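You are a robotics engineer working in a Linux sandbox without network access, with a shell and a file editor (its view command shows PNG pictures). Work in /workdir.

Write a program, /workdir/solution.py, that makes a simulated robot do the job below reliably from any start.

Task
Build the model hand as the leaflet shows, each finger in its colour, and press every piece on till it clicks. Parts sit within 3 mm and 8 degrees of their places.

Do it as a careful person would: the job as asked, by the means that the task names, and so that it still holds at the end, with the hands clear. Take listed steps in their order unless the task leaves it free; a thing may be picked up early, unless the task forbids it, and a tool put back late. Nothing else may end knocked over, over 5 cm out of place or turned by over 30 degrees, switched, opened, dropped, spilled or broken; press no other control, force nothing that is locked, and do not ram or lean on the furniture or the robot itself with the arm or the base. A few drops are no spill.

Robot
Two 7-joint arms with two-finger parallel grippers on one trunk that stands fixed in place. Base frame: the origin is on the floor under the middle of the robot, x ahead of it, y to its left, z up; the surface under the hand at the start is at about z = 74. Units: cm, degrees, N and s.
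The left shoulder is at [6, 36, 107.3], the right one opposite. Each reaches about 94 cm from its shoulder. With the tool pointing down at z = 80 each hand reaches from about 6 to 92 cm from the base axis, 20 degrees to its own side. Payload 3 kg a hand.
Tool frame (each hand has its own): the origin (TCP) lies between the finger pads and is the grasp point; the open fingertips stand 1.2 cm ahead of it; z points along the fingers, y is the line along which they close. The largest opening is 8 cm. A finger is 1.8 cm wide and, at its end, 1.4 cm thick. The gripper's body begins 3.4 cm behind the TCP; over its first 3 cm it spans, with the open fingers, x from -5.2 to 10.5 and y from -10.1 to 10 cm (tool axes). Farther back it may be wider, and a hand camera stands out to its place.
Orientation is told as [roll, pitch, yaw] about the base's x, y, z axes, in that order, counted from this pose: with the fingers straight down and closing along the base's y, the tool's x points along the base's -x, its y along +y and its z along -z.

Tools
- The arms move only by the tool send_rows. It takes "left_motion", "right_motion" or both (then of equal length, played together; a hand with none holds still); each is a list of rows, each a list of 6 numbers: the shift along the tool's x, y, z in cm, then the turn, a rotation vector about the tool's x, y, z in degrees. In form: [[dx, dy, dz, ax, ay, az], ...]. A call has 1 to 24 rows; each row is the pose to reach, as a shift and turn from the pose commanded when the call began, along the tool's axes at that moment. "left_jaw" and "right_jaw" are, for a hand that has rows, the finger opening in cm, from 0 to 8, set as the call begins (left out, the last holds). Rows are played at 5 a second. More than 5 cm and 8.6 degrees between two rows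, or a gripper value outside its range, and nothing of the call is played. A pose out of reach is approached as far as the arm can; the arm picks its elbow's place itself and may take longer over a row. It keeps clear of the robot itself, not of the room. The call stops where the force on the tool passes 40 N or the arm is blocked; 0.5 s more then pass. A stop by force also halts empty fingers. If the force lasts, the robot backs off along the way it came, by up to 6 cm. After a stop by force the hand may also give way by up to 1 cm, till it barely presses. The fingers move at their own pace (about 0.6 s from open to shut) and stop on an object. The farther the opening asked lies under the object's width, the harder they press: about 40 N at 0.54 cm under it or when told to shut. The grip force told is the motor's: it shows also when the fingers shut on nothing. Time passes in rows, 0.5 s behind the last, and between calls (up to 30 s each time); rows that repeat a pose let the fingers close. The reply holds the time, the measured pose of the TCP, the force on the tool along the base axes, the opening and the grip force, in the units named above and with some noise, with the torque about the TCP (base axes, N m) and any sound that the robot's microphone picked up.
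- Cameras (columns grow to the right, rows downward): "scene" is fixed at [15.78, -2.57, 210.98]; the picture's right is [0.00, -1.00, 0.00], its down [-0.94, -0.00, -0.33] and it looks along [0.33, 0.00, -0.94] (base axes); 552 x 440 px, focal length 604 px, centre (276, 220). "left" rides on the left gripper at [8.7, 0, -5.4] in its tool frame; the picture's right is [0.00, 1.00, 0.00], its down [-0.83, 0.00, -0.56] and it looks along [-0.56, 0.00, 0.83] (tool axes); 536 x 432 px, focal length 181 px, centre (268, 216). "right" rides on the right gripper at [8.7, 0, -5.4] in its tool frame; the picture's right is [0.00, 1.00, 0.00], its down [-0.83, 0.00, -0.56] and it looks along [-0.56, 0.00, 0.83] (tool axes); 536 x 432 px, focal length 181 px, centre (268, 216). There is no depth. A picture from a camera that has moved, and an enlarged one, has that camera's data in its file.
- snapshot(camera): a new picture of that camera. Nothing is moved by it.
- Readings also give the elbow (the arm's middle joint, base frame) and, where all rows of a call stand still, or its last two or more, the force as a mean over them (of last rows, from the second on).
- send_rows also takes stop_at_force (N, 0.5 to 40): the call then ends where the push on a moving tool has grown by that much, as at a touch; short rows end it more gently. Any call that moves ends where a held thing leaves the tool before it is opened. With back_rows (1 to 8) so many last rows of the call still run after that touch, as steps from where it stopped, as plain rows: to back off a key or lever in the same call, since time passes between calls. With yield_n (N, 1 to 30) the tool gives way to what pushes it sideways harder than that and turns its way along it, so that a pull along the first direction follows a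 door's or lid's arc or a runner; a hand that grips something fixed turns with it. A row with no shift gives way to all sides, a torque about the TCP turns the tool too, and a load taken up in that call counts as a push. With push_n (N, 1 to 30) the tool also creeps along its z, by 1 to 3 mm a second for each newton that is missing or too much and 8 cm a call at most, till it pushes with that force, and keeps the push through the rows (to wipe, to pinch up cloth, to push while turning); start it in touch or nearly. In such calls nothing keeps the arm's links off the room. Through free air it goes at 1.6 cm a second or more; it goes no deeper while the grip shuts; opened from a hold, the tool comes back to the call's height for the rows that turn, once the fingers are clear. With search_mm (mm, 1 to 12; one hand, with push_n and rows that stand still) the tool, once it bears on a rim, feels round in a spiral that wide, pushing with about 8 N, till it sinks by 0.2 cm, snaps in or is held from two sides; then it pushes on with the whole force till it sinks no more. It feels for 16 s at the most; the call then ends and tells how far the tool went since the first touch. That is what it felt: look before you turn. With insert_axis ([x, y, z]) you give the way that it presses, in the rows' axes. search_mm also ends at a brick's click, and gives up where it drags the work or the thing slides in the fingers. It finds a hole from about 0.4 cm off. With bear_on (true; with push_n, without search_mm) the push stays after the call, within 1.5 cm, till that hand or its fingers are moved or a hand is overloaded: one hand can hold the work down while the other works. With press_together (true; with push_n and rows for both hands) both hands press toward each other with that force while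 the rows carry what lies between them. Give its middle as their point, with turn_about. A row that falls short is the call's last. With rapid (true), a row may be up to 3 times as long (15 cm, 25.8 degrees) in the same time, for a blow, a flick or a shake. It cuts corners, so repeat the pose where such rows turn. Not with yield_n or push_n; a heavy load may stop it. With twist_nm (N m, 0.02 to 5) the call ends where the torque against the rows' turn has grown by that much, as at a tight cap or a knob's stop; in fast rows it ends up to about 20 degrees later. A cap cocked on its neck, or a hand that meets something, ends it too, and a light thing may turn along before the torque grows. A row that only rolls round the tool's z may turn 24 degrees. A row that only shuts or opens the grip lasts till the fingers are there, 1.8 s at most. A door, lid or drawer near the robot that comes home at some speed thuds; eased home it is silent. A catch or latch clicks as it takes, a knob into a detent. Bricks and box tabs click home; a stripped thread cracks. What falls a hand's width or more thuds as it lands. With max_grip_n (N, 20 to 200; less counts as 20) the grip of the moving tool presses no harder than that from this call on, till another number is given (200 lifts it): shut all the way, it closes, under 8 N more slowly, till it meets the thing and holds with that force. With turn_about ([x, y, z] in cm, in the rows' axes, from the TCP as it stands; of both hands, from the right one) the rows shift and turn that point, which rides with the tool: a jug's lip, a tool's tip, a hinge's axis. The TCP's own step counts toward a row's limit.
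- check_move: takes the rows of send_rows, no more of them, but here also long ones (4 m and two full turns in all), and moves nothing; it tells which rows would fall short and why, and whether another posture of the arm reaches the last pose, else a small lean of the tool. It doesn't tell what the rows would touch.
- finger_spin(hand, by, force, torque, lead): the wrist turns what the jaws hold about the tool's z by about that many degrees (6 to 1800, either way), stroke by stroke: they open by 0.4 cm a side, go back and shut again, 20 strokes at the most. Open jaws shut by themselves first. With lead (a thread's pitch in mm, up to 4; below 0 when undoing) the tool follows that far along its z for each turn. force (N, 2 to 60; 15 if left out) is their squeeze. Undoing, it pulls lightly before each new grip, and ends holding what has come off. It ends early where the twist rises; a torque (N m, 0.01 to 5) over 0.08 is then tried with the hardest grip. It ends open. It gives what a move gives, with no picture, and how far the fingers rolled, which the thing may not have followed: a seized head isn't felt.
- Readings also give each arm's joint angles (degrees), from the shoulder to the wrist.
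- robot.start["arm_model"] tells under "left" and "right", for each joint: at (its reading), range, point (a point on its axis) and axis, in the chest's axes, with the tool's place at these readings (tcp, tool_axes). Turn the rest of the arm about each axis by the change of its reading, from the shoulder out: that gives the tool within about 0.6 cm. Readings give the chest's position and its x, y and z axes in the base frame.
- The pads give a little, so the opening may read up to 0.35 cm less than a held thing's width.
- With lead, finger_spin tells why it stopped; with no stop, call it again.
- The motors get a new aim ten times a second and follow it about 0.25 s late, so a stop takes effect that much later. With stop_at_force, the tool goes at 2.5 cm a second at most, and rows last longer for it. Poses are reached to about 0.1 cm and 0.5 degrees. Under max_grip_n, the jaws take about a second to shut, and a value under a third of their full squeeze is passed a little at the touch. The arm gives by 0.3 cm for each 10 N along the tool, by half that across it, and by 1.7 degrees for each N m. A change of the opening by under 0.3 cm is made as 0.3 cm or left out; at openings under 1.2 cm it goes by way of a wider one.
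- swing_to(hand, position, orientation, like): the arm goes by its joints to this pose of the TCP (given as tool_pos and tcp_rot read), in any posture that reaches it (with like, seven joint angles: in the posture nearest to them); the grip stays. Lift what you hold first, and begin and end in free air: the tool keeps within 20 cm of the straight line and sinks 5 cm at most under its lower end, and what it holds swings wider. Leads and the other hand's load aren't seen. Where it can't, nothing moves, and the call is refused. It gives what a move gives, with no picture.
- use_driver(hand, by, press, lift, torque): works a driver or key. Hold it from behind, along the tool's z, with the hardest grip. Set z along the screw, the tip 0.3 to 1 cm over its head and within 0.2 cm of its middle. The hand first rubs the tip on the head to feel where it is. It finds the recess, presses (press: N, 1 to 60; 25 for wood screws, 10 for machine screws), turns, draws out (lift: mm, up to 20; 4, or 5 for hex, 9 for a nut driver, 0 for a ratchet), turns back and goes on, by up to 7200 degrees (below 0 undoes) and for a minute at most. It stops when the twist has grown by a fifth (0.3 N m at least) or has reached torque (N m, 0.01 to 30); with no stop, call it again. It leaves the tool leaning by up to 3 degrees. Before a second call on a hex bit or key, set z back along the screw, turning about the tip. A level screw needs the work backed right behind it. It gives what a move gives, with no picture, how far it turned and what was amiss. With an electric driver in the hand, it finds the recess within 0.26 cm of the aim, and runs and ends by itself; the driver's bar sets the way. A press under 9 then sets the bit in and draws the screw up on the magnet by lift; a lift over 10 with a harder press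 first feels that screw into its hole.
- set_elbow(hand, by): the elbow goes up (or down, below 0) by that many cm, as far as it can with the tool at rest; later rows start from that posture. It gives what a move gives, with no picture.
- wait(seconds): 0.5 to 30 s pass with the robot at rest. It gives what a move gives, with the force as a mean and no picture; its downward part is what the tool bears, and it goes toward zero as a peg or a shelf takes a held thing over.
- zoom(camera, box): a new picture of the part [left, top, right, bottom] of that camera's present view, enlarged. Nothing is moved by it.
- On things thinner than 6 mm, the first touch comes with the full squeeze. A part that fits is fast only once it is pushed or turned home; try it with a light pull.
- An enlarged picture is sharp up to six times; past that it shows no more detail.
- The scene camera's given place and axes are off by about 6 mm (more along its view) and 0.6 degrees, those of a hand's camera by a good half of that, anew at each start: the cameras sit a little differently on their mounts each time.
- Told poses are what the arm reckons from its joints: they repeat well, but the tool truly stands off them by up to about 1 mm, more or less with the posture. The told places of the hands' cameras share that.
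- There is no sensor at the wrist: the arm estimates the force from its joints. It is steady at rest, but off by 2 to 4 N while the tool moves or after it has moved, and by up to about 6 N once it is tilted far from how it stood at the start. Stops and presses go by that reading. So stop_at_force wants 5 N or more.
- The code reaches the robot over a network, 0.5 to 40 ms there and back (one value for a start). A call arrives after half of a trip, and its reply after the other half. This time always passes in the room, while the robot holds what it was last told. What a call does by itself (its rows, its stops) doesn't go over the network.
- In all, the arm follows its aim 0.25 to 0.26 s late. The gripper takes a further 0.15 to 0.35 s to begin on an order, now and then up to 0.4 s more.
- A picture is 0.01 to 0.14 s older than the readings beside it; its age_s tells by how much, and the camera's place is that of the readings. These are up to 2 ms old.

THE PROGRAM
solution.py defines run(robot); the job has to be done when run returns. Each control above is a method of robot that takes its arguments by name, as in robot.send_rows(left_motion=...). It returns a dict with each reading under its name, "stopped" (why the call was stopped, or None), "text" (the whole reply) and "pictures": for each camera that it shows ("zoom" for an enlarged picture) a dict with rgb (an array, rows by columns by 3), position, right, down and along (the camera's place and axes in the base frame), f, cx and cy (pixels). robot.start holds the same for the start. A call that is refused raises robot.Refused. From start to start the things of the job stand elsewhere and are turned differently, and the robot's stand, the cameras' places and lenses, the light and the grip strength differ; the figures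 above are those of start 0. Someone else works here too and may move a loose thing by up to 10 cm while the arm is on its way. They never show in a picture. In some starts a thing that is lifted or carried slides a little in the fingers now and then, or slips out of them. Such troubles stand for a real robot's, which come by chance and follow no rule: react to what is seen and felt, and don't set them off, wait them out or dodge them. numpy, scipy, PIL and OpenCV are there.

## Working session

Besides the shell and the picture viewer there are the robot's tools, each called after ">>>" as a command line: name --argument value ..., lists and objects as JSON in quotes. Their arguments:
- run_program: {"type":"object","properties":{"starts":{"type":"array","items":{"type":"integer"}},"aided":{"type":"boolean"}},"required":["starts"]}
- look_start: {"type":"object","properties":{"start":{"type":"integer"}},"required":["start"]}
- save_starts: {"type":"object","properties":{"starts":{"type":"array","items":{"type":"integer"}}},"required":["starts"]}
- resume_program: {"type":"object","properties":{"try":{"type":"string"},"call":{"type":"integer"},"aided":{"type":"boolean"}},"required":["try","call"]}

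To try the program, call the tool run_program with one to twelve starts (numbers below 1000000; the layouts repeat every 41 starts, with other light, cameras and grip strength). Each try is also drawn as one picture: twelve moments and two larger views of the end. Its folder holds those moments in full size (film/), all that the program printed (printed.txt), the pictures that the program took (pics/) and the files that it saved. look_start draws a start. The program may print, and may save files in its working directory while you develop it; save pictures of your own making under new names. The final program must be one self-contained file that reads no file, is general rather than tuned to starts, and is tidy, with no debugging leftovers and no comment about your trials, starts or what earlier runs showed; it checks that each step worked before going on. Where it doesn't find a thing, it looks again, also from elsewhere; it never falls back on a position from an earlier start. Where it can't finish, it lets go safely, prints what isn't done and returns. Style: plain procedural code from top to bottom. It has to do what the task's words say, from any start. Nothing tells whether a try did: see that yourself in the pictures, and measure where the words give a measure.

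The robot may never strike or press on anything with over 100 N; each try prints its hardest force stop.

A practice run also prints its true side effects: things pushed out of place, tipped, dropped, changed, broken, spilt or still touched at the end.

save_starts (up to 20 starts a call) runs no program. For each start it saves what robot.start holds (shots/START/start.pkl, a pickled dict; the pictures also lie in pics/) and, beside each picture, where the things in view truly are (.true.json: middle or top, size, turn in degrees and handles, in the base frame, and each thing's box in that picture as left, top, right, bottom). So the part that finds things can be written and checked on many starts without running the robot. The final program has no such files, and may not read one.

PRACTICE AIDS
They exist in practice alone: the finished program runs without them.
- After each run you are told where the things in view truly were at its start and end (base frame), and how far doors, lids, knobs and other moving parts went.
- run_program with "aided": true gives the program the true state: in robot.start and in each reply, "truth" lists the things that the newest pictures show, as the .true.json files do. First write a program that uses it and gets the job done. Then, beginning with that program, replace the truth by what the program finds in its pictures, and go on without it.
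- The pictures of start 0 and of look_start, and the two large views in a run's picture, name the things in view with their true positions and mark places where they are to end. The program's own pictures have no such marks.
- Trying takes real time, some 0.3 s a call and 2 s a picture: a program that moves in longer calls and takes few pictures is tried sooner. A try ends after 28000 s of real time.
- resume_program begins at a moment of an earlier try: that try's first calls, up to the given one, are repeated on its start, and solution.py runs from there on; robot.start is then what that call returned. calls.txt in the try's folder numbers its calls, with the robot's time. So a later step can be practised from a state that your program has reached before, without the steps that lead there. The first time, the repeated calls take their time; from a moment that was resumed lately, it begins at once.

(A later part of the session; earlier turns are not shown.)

>>> run_program --starts '[588,577,583,585,593,594,595,603,604,606,613,614]' --aided true

```text
start 588: the program ran to its end; ended at 1086 s after 819 calls; force stops 0; side effects: none; picture: runs/049_start588/film.png
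truly, at the start (base frame, cm): wrist stand middle [70.8, -9.4, 77.8], turned 75.0 degrees; printed palm middle [53.6, -34.4, 75.2], turned 70.0 degrees; red knuckle joint middle [64.8, 6.0, 75.0], turned 114.0 degrees; red finger tip middle [84.7, 0.3, 74.9], turned -88.0 degrees; orange knuckle joint middle [57.4, 4.0, 74.9], turned 125.0 degrees; orange finger joint middle [83.8, -5.1, 74.9], turned -159.0 degrees; orange finger tip middle [71.6, -21.3, 74.8], turned -170.0 degrees; yellow knuckle joint middle [84.4, -18.3, 74.9], turned 0.0 degrees; yellow finger joint middle [60.2, -3.4, 74.9], turned 70.0 degrees; yellow finger tip middle [78.2, -44.9, 74.8], turned 45.0 degrees; green knuckle joint middle [73.7, -27.3, 75.8], turned -5.0 degrees; green finger joint middle [59.8, -7.4, 74.9], turned 172.0 degrees; green finger tip middle [77.4, 16.3, 75.7], turned -98.0 degrees; blue knuckle joint middle [91.7, -21.4, 74.9], turned 152.0 degrees; blue finger joint middle [63.8, -22.4, 74.8], turned 64.0 degrees; blue finger tip middle [80.9, 11.4, 75.6], turned 63.0 degrees
truly, at the end (base frame, cm): wrist stand middle [50.1, -9.9, 77.8], turned 0.0 degrees; printed palm middle [48.4, -9.9, 85.0], turned 0.0 degrees; red knuckle joint middle [43.3, -9.9, 85.8], turned 89.0 degrees; red finger tip middle [43.3, -9.9, 88.3], turned -83.0 degrees; orange knuckle joint middle [46.6, -9.9, 90.8], turned -85.0 degrees; orange finger joint middle [46.6, -9.9, 93.7], turned -53.0 degrees; orange finger tip middle [46.6, -9.9, 95.6], turned -87.0 degrees; yellow knuckle joint middle [48.9, -9.9, 91.3], turned -91.0 degrees; yellow finger joint middle [48.9, -9.9, 94.6], turned -79.0 degrees; yellow finger tip middle [48.9, -9.9, 96.7], turned -88.0 degrees; green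 knuckle joint middle [51.2, -9.9, 90.8], turned -85.0 degrees; green finger joint middle [51.2, -9.9, 93.9], turned -87.0 degrees; green finger tip middle [51.2, -9.9, 95.8], turned -54.0 degrees; blue knuckle joint middle [53.5, -9.9, 89.8], turned 166.0 degrees; blue finger joint middle [53.5, -9.9, 92.3], turned -85.0 degrees; blue finger tip middle [53.5, -9.9, 93.9], turned -76.0 degrees
green knuckle: it is not where it was seen
blue knuckle: it slipped out of the fingers
The model hand is built.

start 577: the program ran to its end; ended at 256 s after 223 calls; force stops 0; side effects: none; picture: runs/049_start577/film.png
truly, at the start (base frame, cm): wrist stand middle [71.6, -4.3, 77.8], turned 162.0 degrees; printed palm middle [75.1, -19.7, 75.8], turned 86.0 degrees; red knuckle joint middle [55.7, 12.1, 75.0], turned 6.0 degrees; red finger tip middle [79.5, 6.8, 74.9], turned -20.0 degrees; orange knuckle joint middle [81.7, 21.0, 74.9], turned 38.0 degrees; orange finger joint middle [56.4, -26.0, 74.9], turned -150.0 degrees; orange finger tip middle [61.9, 33.2, 74.8], turned 99.0 degrees; yellow knuckle joint middle [80.7, -36.7, 74.9], turned 124.0 degrees; yellow finger joint middle [59.5, 23.0, 74.9], turned -70.0 degrees; yellow finger tip middle [52.8, -20.7, 74.8], turned -16.0 degrees; green knuckle joint middle [54.0, -3.5, 74.9], turned 5.0 degrees; green finger joint middle [57.1, 5.6, 74.9], turned -45.0 degrees; green finger tip middle [58.2, -11.9, 74.8], turned -78.0 degrees; blue knuckle joint middle [64.2, -29.3, 75.8], turned -140.0 degrees; blue finger joint middle [74.2, -24.3, 74.8], turned 6.0 degrees; blue finger tip middle [73.2, 15.0, 75.6], turned 20.0 degrees
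truly, at the end (base frame, cm): wrist stand middle [45.9, 10.1, 77.8], turned 0.0 degrees; printed palm middle [75.1, -19.7, 75.8], turned 86.0 degrees; red knuckle joint middle [55.7, 12.1, 75.0], turned 6.0 degrees; red finger tip middle [79.5, 6.8, 74.9], turned -20.0 degrees; orange knuckle joint middle [81.7, 21.0, 74.9], turned 38.0 degrees; orange finger joint middle [56.4, -26.0, 74.9], turned -150.0 degrees; orange finger tip middle [61.9, 33.2, 74.8], turned 99.0 degrees; yellow knuckle joint middle [80.7, -36.7, 74.9], turned 124.0 degrees; yellow finger joint middle [59.5, 23.0, 74.9], turned -70.0 degrees; yellow finger tip middle [52.8, -20.7, 74.8], turned -16.0 degrees; green knuckle joint middle [54.0, -3.5, 74.9], turned 5.0 degrees; green finger joint middle [57.1, 5.6, 74.9], turned -45.0 degrees; green finger tip middle [58.2, -11.9, 74.8], turned -78.0 degrees; blue knuckle joint middle [64.2, -29.3, 75.8], turned -140.0 degrees; blue finger joint middle [74.2, -24.3, 74.8], turned 6.0 degrees; blue finger tip middle [73.2, 15.0, 75.6], turned 20.0 degrees
palm: it doesn't show on the table
palm: it doesn't show on the table
palm: it doesn't show on the table
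palm: it doesn't show on the table
palm: it doesn't show on the table
palm: it doesn't show on the table
palm: it doesn't show on the table
Not done: palm, red knuckle, red tip, orange knuckle, yellow knuckle, green knuckle, blue knuckle, orange middle, yellow middle, green middle, blue middle, orange tip, yellow tip, green tip, blue tip, last check

start 583: the program ran to its end; ended at 1217 s after 902 calls; force stops 0; side effects: none; picture: runs/049_start583/film.png
truly, at the start (base frame, cm): wrist stand middle [54.8, -14.0, 77.8], turned 88.0 degrees; printed palm middle [81.0, -42.9, 75.2], turned -62.0 degrees; red knuckle joint middle [80.6, -7.9, 75.0], turned 98.0 degrees; red finger tip middle [57.8, 7.7, 74.9], turned 47.0 degrees; orange knuckle joint middle [74.5, 14.5, 75.8], turned 167.0 degrees; orange finger joint middle [72.8, -20.3, 74.9], turned -16.0 degrees; orange finger tip middle [59.0, 10.9, 74.8], turned 155.0 degrees; yellow knuckle joint middle [57.0, -26.8, 74.9], turned -122.0 degrees; yellow finger joint middle [79.2, -2.7, 74.9], turned -97.0 degrees; yellow finger tip middle [80.0, -14.0, 74.8], turned -66.0 degrees; green knuckle joint middle [91.2, -29.1, 74.9], turned 60.0 degrees; green finger joint middle [79.1, 14.7, 75.1], turned -98.0 degrees; green finger tip middle [56.1, -1.8, 74.8], turned 67.0 degrees; blue knuckle joint middle [74.5, -28.8, 74.9], turned 142.0 degrees; blue finger joint middle [68.7, -19.1, 74.8], turned -154.0 degrees; blue finger tip middle [71.6, -3.3, 74.7], turned 73.0 degrees
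truly, at the end (base frame, cm): wrist stand middle [48.0, -10.1, 77.8], turned 0.0 degrees; printed palm middle [46.3, -10.1, 85.0], turned 0.0 degrees; red knuckle joint middle [41.2, -10.1, 85.8], turned 77.0 degrees; red finger tip middle [41.2, -10.0, 88.3], turned -93.0 degrees; orange knuckle joint middle [44.5, -10.1, 90.8], turned -67.0 degrees; orange finger joint middle [44.6, -10.1, 93.7], turned -62.0 degrees; orange finger tip middle [44.6, -10.1, 95.6], turned 85.0 degrees; yellow knuckle joint middle [46.8, -10.1, 91.3], turned -88.0 degrees; yellow finger joint middle [46.8, -10.1, 94.6], turned -82.0 degrees; yellow finger tip middle [46.8, -10.1, 96.7], turned -91.0 degrees; green knuckle joint middle [49.1, -10.1, 90.8], turned -53.0 degrees; green finger joint middle [49.1, -10.1, 93.9], turned -163.0 degrees; green finger tip middle [49.1, -10.1, 95.8], turned -86.0 degrees; blue knuckle joint middle [51.4, -10.1, 89.8], turned -88.0 degrees; blue finger joint middle [51.4, -10.1, 92.3], turned -82.0 degrees; blue finger tip middle [51.4, -10.1, 93.9], turned -90.0 degrees
green tip: it is not where it was seen
The model hand is built.

start 585: the program ran to its end; ended at 1277 s after 928 calls; force stops 0; side effects: none; picture: runs/049_start585/film.png
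truly, at the start (base frame, cm): wrist stand middle [70.6, -6.0, 77.8], turned 152.0 degrees; printed palm middle [90.3, -27.7, 75.2], turned -171.0 degrees; red knuckle joint middle [62.2, 31.3, 75.1], turned -93.0 degrees; red finger tip middle [68.9, 16.8, 75.8], turned 87.0 degrees; orange knuckle joint middle [70.6, 37.8, 74.9], turned -46.0 degrees; orange finger joint middle [74.4, -33.1, 74.9], turned 17.0 degrees; orange finger tip middle [78.4, 9.0, 74.8], turned -112.0 degrees; yellow knuckle joint middle [38.5, -12.2, 74.9], turned 138.0 degrees; yellow finger joint middle [49.1, -4.2, 74.9], turned 7.0 degrees; yellow finger tip middle [55.9, -40.0, 74.8], turned 30.0 degrees; green knuckle joint middle [54.3, -13.4, 74.9], turned -16.0 degrees; green finger joint middle [67.1, 35.4, 74.9], turned 70.0 degrees; green finger tip middle [63.8, 8.9, 75.7], turned 110.0 degrees; blue knuckle joint middle [53.6, -29.0, 74.9], turned 46.0 degrees; blue finger joint middle [56.3, -0.6, 74.8], turned 33.0 degrees; blue finger tip middle [42.6, 6.0, 74.7], turned -176.0 degrees
truly, at the end (base frame, cm): wrist stand middle [43.0, 10.1, 77.8], turned -1.0 degrees; printed palm middle [41.3, 10.1, 85.0], turned -1.0 degrees; red knuckle joint middle [36.2, 10.1, 85.8], turned 155.0 degrees; red finger tip middle [36.2, 10.1, 88.3], turned -58.0 degrees; orange knuckle joint middle [39.5, 10.1, 90.8], turned -69.0 degrees; orange finger joint middle [39.5, 10.1, 93.7], turned 65.0 degrees; orange finger tip middle [39.5, 10.1, 95.6], turned 132.0 degrees; yellow knuckle joint middle [41.8, 10.1, 91.3], turned -102.0 degrees; yellow finger joint middle [41.9, 10.1, 94.6], turned -104.0 degrees; yellow finger tip middle [41.9, 10.1, 96.7], turned -95.0 degrees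; green knuckle joint middle [44.1, 10.0, 90.8], turned -103.0 degrees; green finger joint middle [44.1, 10.0, 93.9], turned -92.0 degrees; green finger tip middle [44.1, 10.0, 95.8], turned -89.0 degrees; blue knuckle joint middle [46.4, 10.0, 89.8], turned -97.0 degrees; blue finger joint middle [46.4, 10.0, 92.3], turned -104.0 degrees; blue finger tip middle [46.4, 10.0, 93.9], turned -120.0 degrees
red knuckle: it slipped out of the fingers
red tip: it slipped out of the fingers
red tip: it slipped out of the fingers
red tip: it slipped out of the fingers
The model hand is built.

start 593: the program ran to its end; ended at 1114 s after 785 calls; force stops 0; side effects: none; picture: runs/049_start593/film.png
truly, at the start (base frame, cm): wrist stand middle [68.2, -8.1, 77.8], turned -18.0 degrees; printed palm middle [81.4, -6.9, 75.2], turned -102.0 degrees; red knuckle joint middle [55.5, -4.9, 75.0], turned 131.0 degrees; red finger tip middle [60.1, 7.7, 74.9], turned -85.0 degrees; orange knuckle joint middle [81.8, 12.4, 74.9], turned 171.0 degrees; orange finger joint middle [82.6, -39.3, 74.9], turned 162.0 degrees; orange finger tip middle [66.5, 31.1, 74.8], turned 9.0 degrees; yellow knuckle joint middle [64.5, -26.9, 75.8], turned 23.0 degrees; yellow finger joint middle [59.0, 15.8, 74.9], turned 145.0 degrees; yellow finger tip middle [73.7, -21.9, 74.8], turned 154.0 degrees; green knuckle joint middle [47.0, -15.9, 74.9], turned 8.0 degrees; green finger joint middle [70.7, 26.2, 74.9], turned 2.0 degrees; green finger tip middle [49.1, 4.6, 74.8], turned 24.0 degrees; blue knuckle joint middle [58.8, -42.8, 74.9], turned -31.0 degrees; blue finger joint middle [60.7, 3.9, 74.8], turned 54.0 degrees; blue finger tip middle [53.1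, -16.1, 74.7], turned -166.0 degrees
truly, at the end (base frame, cm): wrist stand middle [44.9, -4.0, 77.8], turned 0.0 degrees; printed palm middle [43.2, -4.0, 85.0], turned 0.0 degrees; red knuckle joint middle [38.1, -4.0, 85.8], turned 85.0 degrees; red finger tip middle [38.1, -4.0, 88.3], turned 77.0 degrees; orange knuckle joint middle [41.4, -4.0, 90.8], turned -41.0 degrees; orange finger joint middle [41.4, -4.0, 93.7], turned 50.0 degrees; orange finger tip middle [41.4, -4.0, 95.6], turned 117.0 degrees; yellow knuckle joint middle [43.7, -4.0, 91.3], turned -94.0 degrees; yellow finger joint middle [43.7, -4.1, 94.6], turned -79.0 degrees; yellow finger tip middle [43.7, -4.1, 96.7], turned -98.0 degrees; green knuckle joint middle [46.0, -4.0, 90.8], turned -88.0 degrees; green finger joint middle [46.1, -4.1, 93.9], turned -86.0 degrees; green finger tip middle [46.1, -4.1, 95.8], turned -94.0 degrees; blue knuckle joint middle [48.3, -4.0, 89.8], turned -90.0 degrees; blue finger joint middle [48.3, -4.0, 92.3], turned -86.0 degrees; blue finger tip middle [48.3, -4.0, 93.9], turned -92.0 degrees
The model hand is built.

start 594: the program ran to its end; ended at 1042 s after 774 calls; force stops 0; side effects: none; picture: runs/049_start594/film.png
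truly, at the start (base frame, cm): wrist stand middle [61.8, -1.7, 77.8], turned -115.0 degrees; printed palm middle [63.8, -16.3, 75.3], turned 6.0 degrees; red knuckle joint middle [50.3, 5.6, 75.0], turned -108.0 degrees; red finger tip middle [50.4, 19.1, 74.9], turned -70.0 degrees; orange knuckle joint middle [53.6, 32.5, 74.9], turned 58.0 degrees; orange finger joint middle [70.1, -40.4, 74.9], turned 157.0 degrees; orange finger tip middle [67.3, 24.8, 75.7], turned -96.0 degrees; yellow knuckle joint middle [48.1, -2.6, 74.9], turned -3.0 degrees; yellow finger joint middle [73.8, 25.6, 74.9], turned 100.0 degrees; yellow finger tip middle [75.1, -34.7, 74.8], turned 42.0 degrees; green knuckle joint middle [46.6, -13.0, 74.9], turned -177.0 degrees; green finger joint middle [74.8, -1.6, 74.9], turned -25.0 degrees; green finger tip middle [72.3, 4.2, 74.8], turned 11.0 degrees; blue knuckle joint middle [50.6, -39.0, 74.9], turned -95.0 degrees; blue finger joint middle [49.8, -25.6, 74.8], turned 42.0 degrees; blue finger tip middle [73.1, 18.3, 74.7], turned 41.0 degrees
truly, at the end (base frame, cm): wrist stand middle [40.2, 7.9, 77.8], turned 0.0 degrees; printed palm middle [38.5, 7.9, 85.0], turned -1.0 degrees; red knuckle joint middle [33.4, 7.9, 85.8], turned 69.0 degrees; red finger tip middle [33.4, 7.9, 88.3], turned 111.0 degrees; orange knuckle joint middle [36.7, 8.0, 90.8], turned -65.0 degrees; orange finger joint middle [36.7, 8.0, 93.7], turned 102.0 degrees; orange finger tip middle [36.6, 8.0, 95.6], turned 136.0 degrees; yellow knuckle joint middle [39.0, 7.9, 91.3], turned -73.0 degrees; yellow finger joint middle [39.0, 7.9, 94.6], turned -79.0 degrees; yellow finger tip middle [39.0, 7.9, 96.7], turned -110.0 degrees; green knuckle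 joint middle [41.3, 7.9, 90.8], turned -112.0 degrees; green finger joint middle [41.3, 7.9, 93.9], turned -110.0 degrees; green finger tip middle [41.3, 7.9, 95.8], turned -109.0 degrees; blue knuckle joint middle [43.6, 7.8, 89.8], turned -98.0 degrees; blue finger joint middle [43.6, 7.8, 92.3], turned -108.0 degrees; blue finger tip middle [43.6, 7.8, 93.9], turned -90.0 degrees
orange middle: it slipped out of the fingers
The model hand is built.

start 595: the program ran to its end; ended at 1109 s after 802 calls; force stops 0; side effects: none; picture: runs/049_start595/film.png
truly, at the start (base frame, cm): wrist stand middle [67.5, -3.0, 77.8], turned -93.0 degrees; printed palm middle [88.3, -16.4, 75.6], turned -19.0 degrees; red knuckle joint middle [67.4, 10.3, 75.0], turned -44.0 degrees; red finger tip middle [80.0, 6.8, 74.9], turned -139.0 degrees; orange knuckle joint middle [82.4, 17.1, 74.9], turned -35.0 degrees; orange finger joint middle [54.4, 3.3, 74.9], turned -24.0 degrees; orange finger tip middle [78.4, 34.8, 74.8], turned 77.0 degrees; yellow knuckle joint middle [74.4, -13.7, 75.0], turned 46.0 degrees; yellow finger joint middle [56.7, 7.2, 74.9], turned -28.0 degrees; yellow finger tip middle [76.6, -32.5, 74.8], turned 123.0 degrees; green knuckle joint middle [76.5, -1.5, 74.9], turned 2.0 degrees; green finger joint middle [81.7, -5.3, 74.9], turned 128.0 degrees; green finger tip middle [58.8, 28.7, 74.8], turned -141.0 degrees; blue knuckle joint middle [67.9, -35.7, 74.9], turned -152.0 degrees; blue finger joint middle [57.7, -9.7, 74.8], turned 104.0 degrees; blue finger tip middle [76.4, -8.7, 74.7], turned -55.0 degrees
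truly, at the end (base frame, cm): wrist stand middle [48.1, -10.0, 77.8], turned 0.0 degrees; printed palm middle [46.4, -9.9, 85.0], turned 0.0 degrees; red knuckle joint middle [41.3, -9.9, 85.8], turned 93.0 degrees; red finger tip middle [41.3, -9.9, 88.3], turned 60.0 degrees; orange knuckle joint middle [44.7, -9.9, 90.8], turned -78.0 degrees; orange finger joint middle [44.7, -10.0, 93.7], turned 85.0 degrees; orange finger tip middle [44.7, -10.0, 95.6], turned 89.0 degrees; yellow knuckle joint middle [47.0, -9.9, 91.3], turned 162.0 degrees; yellow finger joint middle [47.0, -9.9, 94.6], turned -82.0 degrees; yellow finger tip middle [47.0, -9.9, 96.7], turned -88.0 degrees; green knuckle joint middle [49.3, -9.9, 90.8], turned -87.0 degrees; green finger joint middle [49.3, -9.9, 93.9], turned -91.0 degrees; green finger tip middle [49.3, -9.9, 95.8], turned -86.0 degrees; blue knuckle joint middle [51.6, -10.0, 89.8], turned -88.0 degrees; blue finger joint middle [51.6, -9.9, 92.3], turned -83.0 degrees; blue finger tip middle [51.6, -9.9, 93.9], turned -89.0 degrees
blue knuckle: the fingers shut without it
The model hand is built.

start 603: the program ran to its end; ended at 1033 s after 754 calls; force stops 0; side effects: none; picture: runs/049_start603/film.png
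truly, at the start (base frame, cm): wrist stand middle [67.9, -6.3, 77.8], turned 91.0 degrees; printed palm middle [81.6, -14.3, 75.2], turned 102.0 degrees; red knuckle joint middle [54.8, 8.7, 75.0], turned -101.0 degrees; red finger tip middle [52.4, -13.7, 74.9], turned 116.0 degrees; orange knuckle joint middle [49.9, -5.2, 74.9], turned 71.0 degrees; orange finger joint middle [75.5, -34.0, 74.9], turned 120.0 degrees; orange finger tip middle [80.6, 2.4, 74.8], turned -103.0 degrees; yellow knuckle joint middle [47.9, -39.7, 74.9], turned 16.0 degrees; yellow finger joint middle [75.6, 15.8, 74.9], turned -176.0 degrees; yellow finger tip middle [60.6, -20.2, 74.8], turned -154.0 degrees; green knuckle joint middle [92.4, -35.3, 74.9], turned 149.0 degrees; green finger joint middle [57.3, -2.5, 74.9], turned 73.0 degrees; green finger tip middle [66.1, 27.2, 74.8], turned 58.0 degrees; blue knuckle joint middle [77.3, -5.4, 74.9], turned -41.0 degrees; blue finger joint middle [69.5, -47.2, 74.8], turned -18.0 degrees; blue finger tip middle [48.8, 16.8, 74.7], turned 161.0 degrees
truly, at the end (base frame, cm): wrist stand middle [48.0, 8.0, 77.8], turned 0.0 degrees; printed palm middle [46.3, 8.1, 85.0], turned 0.0 degrees; red knuckle joint middle [41.3, 8.1, 85.8], turned 90.0 degrees; red finger tip middle [41.3, 8.1, 88.3], turned 53.0 degrees; orange knuckle joint middle [44.6, 8.1, 90.8], turned -97.0 degrees; orange finger joint middle [44.6, 8.1, 93.7], turned 96.0 degrees; orange finger tip middle [44.6, 8.1, 95.6], turned -89.0 degrees; yellow knuckle joint middle [46.9, 8.1, 91.3], turned -96.0 degrees; yellow finger joint middle [46.9, 8.1, 94.6], turned -66.0 degrees; yellow finger tip middle [46.9, 8.1, 96.7], turned -93.0 degrees; green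 knuckle joint middle [49.2, 8.0, 90.8], turned -54.0 degrees; green finger joint middle [49.2, 8.0, 93.9], turned -91.0 degrees; green finger tip middle [49.2, 8.0, 95.8], turned -90.0 degrees; blue knuckle joint middle [51.5, 8.0, 89.8], turned -86.0 degrees; blue finger joint middle [51.5, 8.0, 92.3], turned -87.0 degrees; blue finger tip middle [51.5, 8.0, 93.9], turned -91.0 degrees
The model hand is built.

start 604: the program ran to its end; ended at 874 s after 638 calls; force stops 0; side effects: none; picture: runs/049_start604/film.png
truly, at the start (base frame, cm): wrist stand middle [61.8, -5.3, 77.8], turned -81.0 degrees; printed palm middle [76.3, -15.2, 78.8], turned -125.0 degrees; red knuckle joint middle [49.8, -3.2, 75.0], turned 48.0 degrees; red finger tip middle [76.7, 25.3, 74.9], turned -118.0 degrees; orange knuckle joint middle [73.2, 6.3, 74.9], turned 155.0 degrees; orange finger joint middle [74.4, 0.2, 74.9], turned -124.0 degrees; orange finger tip middle [64.9, 37.0, 74.8], turned 16.0 degrees; yellow knuckle joint middle [44.6, 3.4, 74.9], turned -35.0 degrees; yellow finger joint middle [52.8, 14.4, 74.9], turned -167.0 degrees; yellow finger tip middle [50.0, -29.1, 74.8], turned -98.0 degrees; green knuckle joint middle [78.6, -32.8, 74.9], turned -90.0 degrees; green finger joint middle [64.3, 14.7, 75.8], turned 50.0 degrees; green finger tip middle [66.0, 21.2, 75.7], turned 128.0 degrees; blue knuckle joint middle [67.9, -29.3, 74.9], turned -152.0 degrees; blue finger joint middle [64.2, -40.8, 74.8], turned 36.0 degrees; blue finger tip middle [45.6, 23.1, 74.7], turned 28.0 degrees
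truly, at the end (base frame, cm): wrist stand middle [48.1, -10.0, 77.8], turned 1.0 degrees; printed palm middle [46.4, -10.0, 85.0], turned 0.0 degrees; red knuckle joint middle [41.3, -10.1, 85.8], turned 95.0 degrees; red finger tip middle [41.3, -10.1, 88.3], turned 58.0 degrees; orange knuckle joint middle [44.6, -10.1, 90.8], turned -78.0 degrees; orange finger joint middle [44.6, -10.1, 93.7], turned 85.0 degrees; orange finger tip middle [44.6, -10.1, 95.6], turned -93.0 degrees; yellow knuckle joint middle [46.9, -10.0, 91.3], turned -86.0 degrees; yellow finger joint middle [46.9, -10.1, 94.6], turned -90.0 degrees; yellow finger tip middle [46.9, -10.1, 96.7], turned -88.0 degrees; green knuckle joint middle [49.2, -10.1, 90.8], turned -89.0 degrees; green finger joint middle [49.3, -10.1, 93.9], turned -83.0 degrees; green finger tip middle [49.3, -10.1, 95.8], turned -94.0 degrees; blue knuckle joint middle [51.5, -10.0, 89.8], turned -90.0 degrees; blue finger joint middle [51.6, -10.1, 92.3], turned -104.0 degrees; blue finger tip middle [51.6, -10.1, 93.9], turned -93.0 degrees
The model hand is built.

start 606: the program ran to its end; ended at 985 s after 730 calls; force stops 0; side effects: none; picture: runs/049_start606/film.png
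truly, at the start (base frame, cm): wrist stand middle [69.3, -2.7, 77.8], turned 34.0 degrees; printed palm middle [83.3, -36.0, 75.2], turned 12.0 degrees; red knuckle joint middle [57.7, 9.5, 75.0], turned -98.0 degrees; red finger tip middle [81.9, -9.2, 74.9], turned -4.0 degrees; orange knuckle joint middle [55.8, 26.9, 74.9], turned -94.0 degrees; orange finger joint middle [55.5, -24.4, 74.9], turned -38.0 degrees; orange finger tip middle [56.9, -9.1, 74.8], turned 85.0 degrees; yellow knuckle joint middle [69.8, -34.8, 75.8], turned 78.0 degrees; yellow finger joint middle [77.5, 8.0, 74.9], turned -41.0 degrees; yellow finger tip middle [77.3, -15.6, 74.8], turned 138.0 degrees; green knuckle joint middle [56.5, -17.5, 74.9], turned -45.0 degrees; green finger joint middle [70.8, 13.3, 75.8], turned 104.0 degrees; green finger tip middle [54.0, -0.7, 74.8], turned -180.0 degrees; blue knuckle joint middle [61.4, -35.6, 75.8], turned -4.0 degrees; blue finger joint middle [72.1, -14.4, 74.8], turned -73.0 degrees; blue finger tip middle [69.1, 19.3, 75.6], turned 140.0 degrees
truly, at the end (base frame, cm): wrist stand middle [47.1, 9.9, 77.8], turned 0.0 degrees; printed palm middle [45.4, 9.9, 85.0], turned 0.0 degrees; red knuckle joint middle [40.4, 9.9, 85.8], turned 100.0 degrees; red finger tip middle [40.4, 9.9, 88.3], turned -134.0 degrees; orange knuckle joint middle [43.7, 9.9, 90.8], turned -52.0 degrees; orange finger joint middle [43.8, 9.9, 93.7], turned 90.0 degrees; orange finger tip middle [43.8, 9.9, 95.6], turned 91.0 degrees; yellow knuckle joint middle [46.0, 9.9, 91.3], turned -54.0 degrees; yellow finger joint middle [46.0, 9.9, 94.6], turned -93.0 degrees; yellow finger tip middle [46.1, 9.9, 96.7], turned -95.0 degrees; green knuckle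 joint middle [48.3, 9.9, 90.8], turned -96.0 degrees; green finger joint middle [48.3, 9.9, 93.9], turned -51.0 degrees; green finger tip middle [48.3, 9.9, 95.8], turned -87.0 degrees; blue knuckle joint middle [50.6, 9.9, 89.8], turned -86.0 degrees; blue finger joint middle [50.6, 9.8, 92.3], turned -105.0 degrees; blue finger tip middle [50.6, 9.8, 93.9], turned -92.0 degrees
The model hand is built.

start 613: the program ran to its end; ended at 846 s after 645 calls; force stops 0; side effects: none; picture: runs/049_start613/film.png
truly, at the start (base frame, cm): wrist stand middle [50.0, -8.1, 77.8], turned 136.0 degrees; printed palm middle [86.1, -29.7, 75.2], turned -50.0 degrees; red knuckle joint middle [66.8, 28.2, 75.0], turned 95.0 degrees; red finger tip middle [66.1, -4.0, 74.9], turned 111.0 degrees; orange knuckle joint middle [71.8, 3.3, 74.9], turned 50.0 degrees; orange finger joint middle [65.8, -45.0, 74.9], turned 72.0 degrees; orange finger tip middle [55.7, -19.1, 74.8], turned 52.0 degrees; yellow knuckle joint middle [53.6, -37.6, 75.5], turned 65.0 degrees; yellow finger joint middle [77.7, -3.3, 74.9], turned -69.0 degrees; yellow finger tip middle [73.1, -17.6, 74.8], turned 125.0 degrees; green knuckle joint middle [68.5, -31.7, 74.9], turned 8.0 degrees; green finger joint middle [72.0, 16.6, 74.9], turned -101.0 degrees; green finger tip middle [76.2, 9.4, 74.8], turned -36.0 degrees; blue knuckle joint middle [49.9, -26.1, 74.9], turned 102.0 degrees; blue finger joint middle [68.0, -38.0, 74.9], turned -128.0 degrees; blue finger tip middle [53.7, 0.6, 74.7], turned 22.0 degrees
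truly, at the end (base frame, cm): wrist stand middle [42.8, -10.0, 77.8], turned 1.0 degrees; printed palm middle [41.1, -10.0, 85.0], turned 1.0 degrees; red knuckle joint middle [36.0, -10.1, 85.8], turned 110.0 degrees; red finger tip middle [36.0, -10.1, 88.3], turned 78.0 degrees; orange knuckle joint middle [39.4, -10.0, 90.8], turned 51.0 degrees; orange finger joint middle [39.4, -10.0, 93.7], turned -91.0 degrees; orange finger tip middle [39.4, -10.0, 95.6], turned -87.0 degrees; yellow knuckle joint middle [41.7, -10.0, 91.3], turned -81.0 degrees; yellow finger joint middle [41.7, -10.0, 94.6], turned -78.0 degrees; yellow finger tip middle [41.7, -10.0, 96.7], turned -88.0 degrees; green knuckle joint middle [44.0, -10.0, 90.8], turned -86.0 degrees; green finger joint middle [44.0, -10.0, 93.9], turned -76.0 degrees; green finger tip middle [44.0, -10.0, 95.8], turned -82.0 degrees; blue knuckle joint middle [46.3, -9.9, 89.8], turned -88.0 degrees; blue finger joint middle [46.3, -9.9, 92.3], turned 129.0 degrees; blue finger tip middle [46.3, -10.0, 93.9], turned 100.0 degrees
The model hand is built.

start 614: the program ran to its end; ended at 1017 s after 756 calls; force stops 0; side effects: none; picture: runs/049_start614/film.png
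truly, at the start (base frame, cm): wrist stand middle [65.5, -10.0, 77.8], turned -90.0 degrees; printed palm middle [62.6, -51.2, 75.2], turned -154.0 degrees; red knuckle joint middle [54.2, 2.2, 75.0], turned 119.0 degrees; red finger tip middle [71.5, 21.6, 75.8], turned -77.0 degrees; orange knuckle joint middle [53.9, 14.5, 74.9], turned -76.0 degrees; orange finger joint middle [56.3, -35.3, 74.9], turned 178.0 degrees; orange finger tip middle [82.3, 4.1, 74.8], turned -179.0 degrees; yellow knuckle joint middle [79.9, -11.5, 74.9], turned -89.0 degrees; yellow finger joint middle [68.5, 25.0, 75.8], turned 43.0 degrees; yellow finger tip middle [55.4, -14.2, 74.8], turned -163.0 degrees; green knuckle joint middle [81.4, -39.0, 74.9], turned -78.0 degrees; green finger joint middle [73.1, -4.6, 74.9], turned 71.0 degrees; green finger tip middle [58.4, 3.6, 74.8], turned 111.0 degrees; blue knuckle joint middle [56.1, -23.4, 74.9], turned -70.0 degrees; blue finger joint middle [57.0, -44.8, 74.8], turned 96.0 degrees; blue finger tip middle [80.4, -3.9, 74.7], turned 10.0 degrees
truly, at the end (base frame, cm): wrist stand middle [48.2, -5.8, 77.8], turned 0.0 degrees; printed palm middle [46.5, -5.8, 85.0], turned 0.0 degrees; red knuckle joint middle [41.4, -5.9, 85.8], turned 98.0 degrees; red finger tip middle [41.4, -5.9, 88.3], turned 57.0 degrees; orange knuckle joint middle [44.7, -5.8, 90.8], turned -61.0 degrees; orange finger joint middle [44.7, -5.9, 93.7], turned -93.0 degrees; orange finger tip middle [44.7, -5.9, 95.6], turned 120.0 degrees; yellow knuckle joint middle [47.0, -5.8, 91.3], turned -93.0 degrees; yellow finger joint middle [47.0, -5.8, 94.6], turned -44.0 degrees; yellow finger tip middle [47.0, -5.8, 96.7], turned -89.0 degrees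; green knuckle joint middle [49.3, -5.8, 90.8], turned -90.0 degrees; green finger joint middle [49.3, -5.8, 93.9], turned -88.0 degrees; green finger tip middle [49.3, -5.8, 95.8], turned -92.0 degrees; blue knuckle joint middle [51.6, -5.8, 89.8], turned -98.0 degrees; blue finger joint middle [51.6, -5.8, 92.3], turned -90.0 degrees; blue finger tip middle [51.7, -5.8, 93.9], turned -127.0 degrees
blue knuckle: the fingers shut without it
The model hand is built.
```

```bash
cd /workdir; ls; wc -l dev/p*.py solution.py; cat dev/lib.py; cat tmp/ed.py; ls runs | tail -30
```

```text
dev
pics
runs
scenes
shots
solution.py
start0
tmp
   191 dev/p1_models.py
   212 dev/p2_see.py
   278 dev/p3_find.py
   436 dev/p4_plan.py
   242 dev/p5_move.py
   235 dev/p6_look.py
   374 dev/p7_job.py
  2058 solution.py
  4026 total
import glob,pickle,sys,time,json,os
def log(*a): LOG.append(a)
LOG=[]
src=''.join(open(f).read() for f in sorted(glob.glob(os.environ.get('SRC','/workdir/dev')+'/p[0-9]_*.py')))
exec(compile(src,'sol','exec'),globals())
np.set_printoptions(precision=2,suppress=True,linewidth=170)
def rd_pose(S_,h):
    T=np.eye(4); T[:3,:3]=Rotation.from_euler('xyz',S_[h+'_tcp_rot'],degrees=True).as_matrix(); T=T@DOWN; T[:3,3]=S_[h+'_tool_pos']; return T
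def tname(n):
    w=n.split(); return {'wrist':'stand','printed':'palm'}.get(w[0]) or (w[0],'knuckle' if w[1]=='knuckle' else 'tip' if w[2]=='tip' else 'middle')
def true_piece(t):
    n=tname(t['name']); L=PIECES[n][1]+(PEG if PIECES[n][2] else 0)
    return shift(*t['centre'])@turn(z=t['yaw']-90)@turn(y=t['tilt'])@shift(z=-L/2)
def draw(view,rgb,items,col=(255,0,255)):
    im=np.ascontiguousarray(rgb[:,:,::-1]).copy()
    for parts in items:
        P,_=outline(view,parts,600)
        if len(P):
            for u in project(view,P)[0]:
                if abs(u).max()<2000: cv2.circle(im,(int(round(u[0])),int(round(u[1]))),0,col,-1)
    return im
def mont(ims,cols,out='tmp/a.png',sc=1):
    ims=[cv2.resize(i,None,fx=sc,fy=sc,interpolation=cv2.INTER_AREA) if sc!=1 else i for i in ims]
    while len(ims)%cols: ims.append(ims[0]*0)
    cv2.imwrite('/workdir/'+out,np.vstack([np.hstack(ims[i:i+cols]) for i in range(0,len(ims),cols)]))
def survey_views(s):
    D=pickle.load(open(f'/workdir/runs/014_start{s}/survey.pkl','rb')); cams={}; views=[]
    for h,S_,ps in D['views']:
        if h not in cams:
            v=make_view(ps[0],8,{'mount':MOUNT,'table':np.zeros(2,np.float32)})
            cams[h]={'mount':true_mount(v),'table':np.median(v['chroma'][140:250,130:400].reshape(-1,2),0)}
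        for p in ps:
            v=make_view(p,8,cams[h]); v['rgb']=p['rgb']; views.append(v)
    return D,cams,views
def rectify(v,T,xr,yr,s):
    X,Y=np.meshgrid(np.arange(xr[0]*s,xr[1]*s)/s,np.arange(yr[1]*s,yr[0]*s,-1)/s)
    im=sample(np.ascontiguousarray(v['rgb'][:,:,::-1]),project(v,apply(T,np.dstack([X,Y,0*X])))[0])
    for x in range(int(np.ceil(xr[0])),int(xr[1])+1):
        for y in range(int(np.ceil(yr[0])),int(yr[1])+1):
            cv2.circle(im,(int((x-xr[0])*s),int((yr[1]-y)*s)),1 if x%5==0 and y%5==0 else 0,(255,255,0),-1)
    return im
def report(things,truth):
    """errors against the truth list"""
    out=[];worst=0
    for n,t in truth.items():
        k=tname(n)
        if k not in things: out.append(f'MISSING {k}'); continue
        T=things[k]
        if k=='stand': e=T[:2,3]-t['centre'][:2]; out.append('stand %s %.1f'%(e,wrap(heading(T[:,0])-t['yaw'])))
        elif k=='palm': e=apply(T,(-1.7,0,4.75))-t['centre']; out.append('palm %s yaw %.1f tilt %.1f/%d'%(e,wrap(heading(T[:,0])-t['yaw']),np.degrees(np.arccos(T[2,2])),t['tilt']))
        else:
            L=PIECES[k][1]+(PEG if PIECES[k][2] else 0); e=apply(T,(0,0,L/2))-t['centre']; a=np.degrees(np.arccos(np.clip(T[:3,2]@true_piece(t)[:3,2],-1,1)))
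            if np.linalg.norm(e)>0.55 or a>10: out.append('%s %s %s a%.0f t%d/%d'%(*k,e,a,np.degrees(np.arccos(T[2,2])),t['tilt']))
    return ' | '.join(out)

def offline_job(s):
    th,edges=pickle.load(open(f'/workdir/tmp/things{s}.pkl','rb')); S_=pickle.load(open(f'/workdir/shots/{s}/start.pkl','rb'))

    job={'things':th,'edges':edges,'built':[],'failed':[]}
    for h in SIDE: job[h]={'side':SIDE[h],'shoulder':np.array(S_['chest position'])+(6,36*SIDE[h],0),'tool':tool_pose((42,34*SIDE[h],115),0),'load':None,'grip':None,'gap':1.7}
    return job
def short(n): return n if isinstance(n,str) else n[0][0]+n[1][0]
def describe(T):
    """yaw, pitch of a tool pose"""
    yaw=heading(T[:3,1])-90; f=apply(turn(z=yaw),(1,0,0)); return int(round(wrap(yaw))),int(round(np.degrees(np.arctan2(T[:3,2]@f,-T[2,2]))))
def kept(path):
    small,rest_,truth=pickle.load(open(path if path.startswith('/') else '/workdir/runs/'+path,'rb')); views=[]
    for v in small:
        rgb=cv2.imdecode(v['rgb'],1); colour=np.log(cv2.GaussianBlur(rgb.astype(np.float32),(0,0),0.8)+6)
        views.append(dict(v,rgb=rgb,open=cv2.imdecode(v['open'],0).astype(np.float32),light=colour.mean(2),chroma=colour[...,[0,2]]-colour[...,[1]]-v['table'],scores={}))
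    return views,rest_,truth
def over(v,*items):
    """items: (parts, bgr)"""
    im=v['rgb']
    for parts,col in items: im=draw(v,im,[parts],col)[:,:,::-1]
    return np.ascontiguousarray(im[:,:,::-1])
def rep(f,a,b):
    f='/workdir/dev/'+[x for x in __import__('os').listdir('/workdir/dev') if x.startswith(f)][0]
    s=open(f).read(); assert s.count(a)==1,(f,s.count(a),a); open(f,'w').write(s.replace(a,b))
def cut(f,a,b,new):
    """replace from the start of a up to the start of b"""
    f='/workdir/dev/'+[x for x in __import__('os').listdir('/workdir/dev') if x.startswith(f)][0]
    s=open(f).read(); i=s.index(a); j=s.index(b,i+1) if b else len(s); open(f,'w').write(s[:i]+new+s[j:])
047_start502
047_start503
047_start504
047_start519
047_start521
047_start523
048_start533
048_start534
048_start535
048_start537
048_start539
048_start540
048_start541
048_start542
048_start546
048_start547
048_start548
048_start549
049_start577
049_start583
049_start585
049_start588
049_start593
049_start594
049_start595
049_start603
049_start604
049_start606
049_start613
049_start614
```

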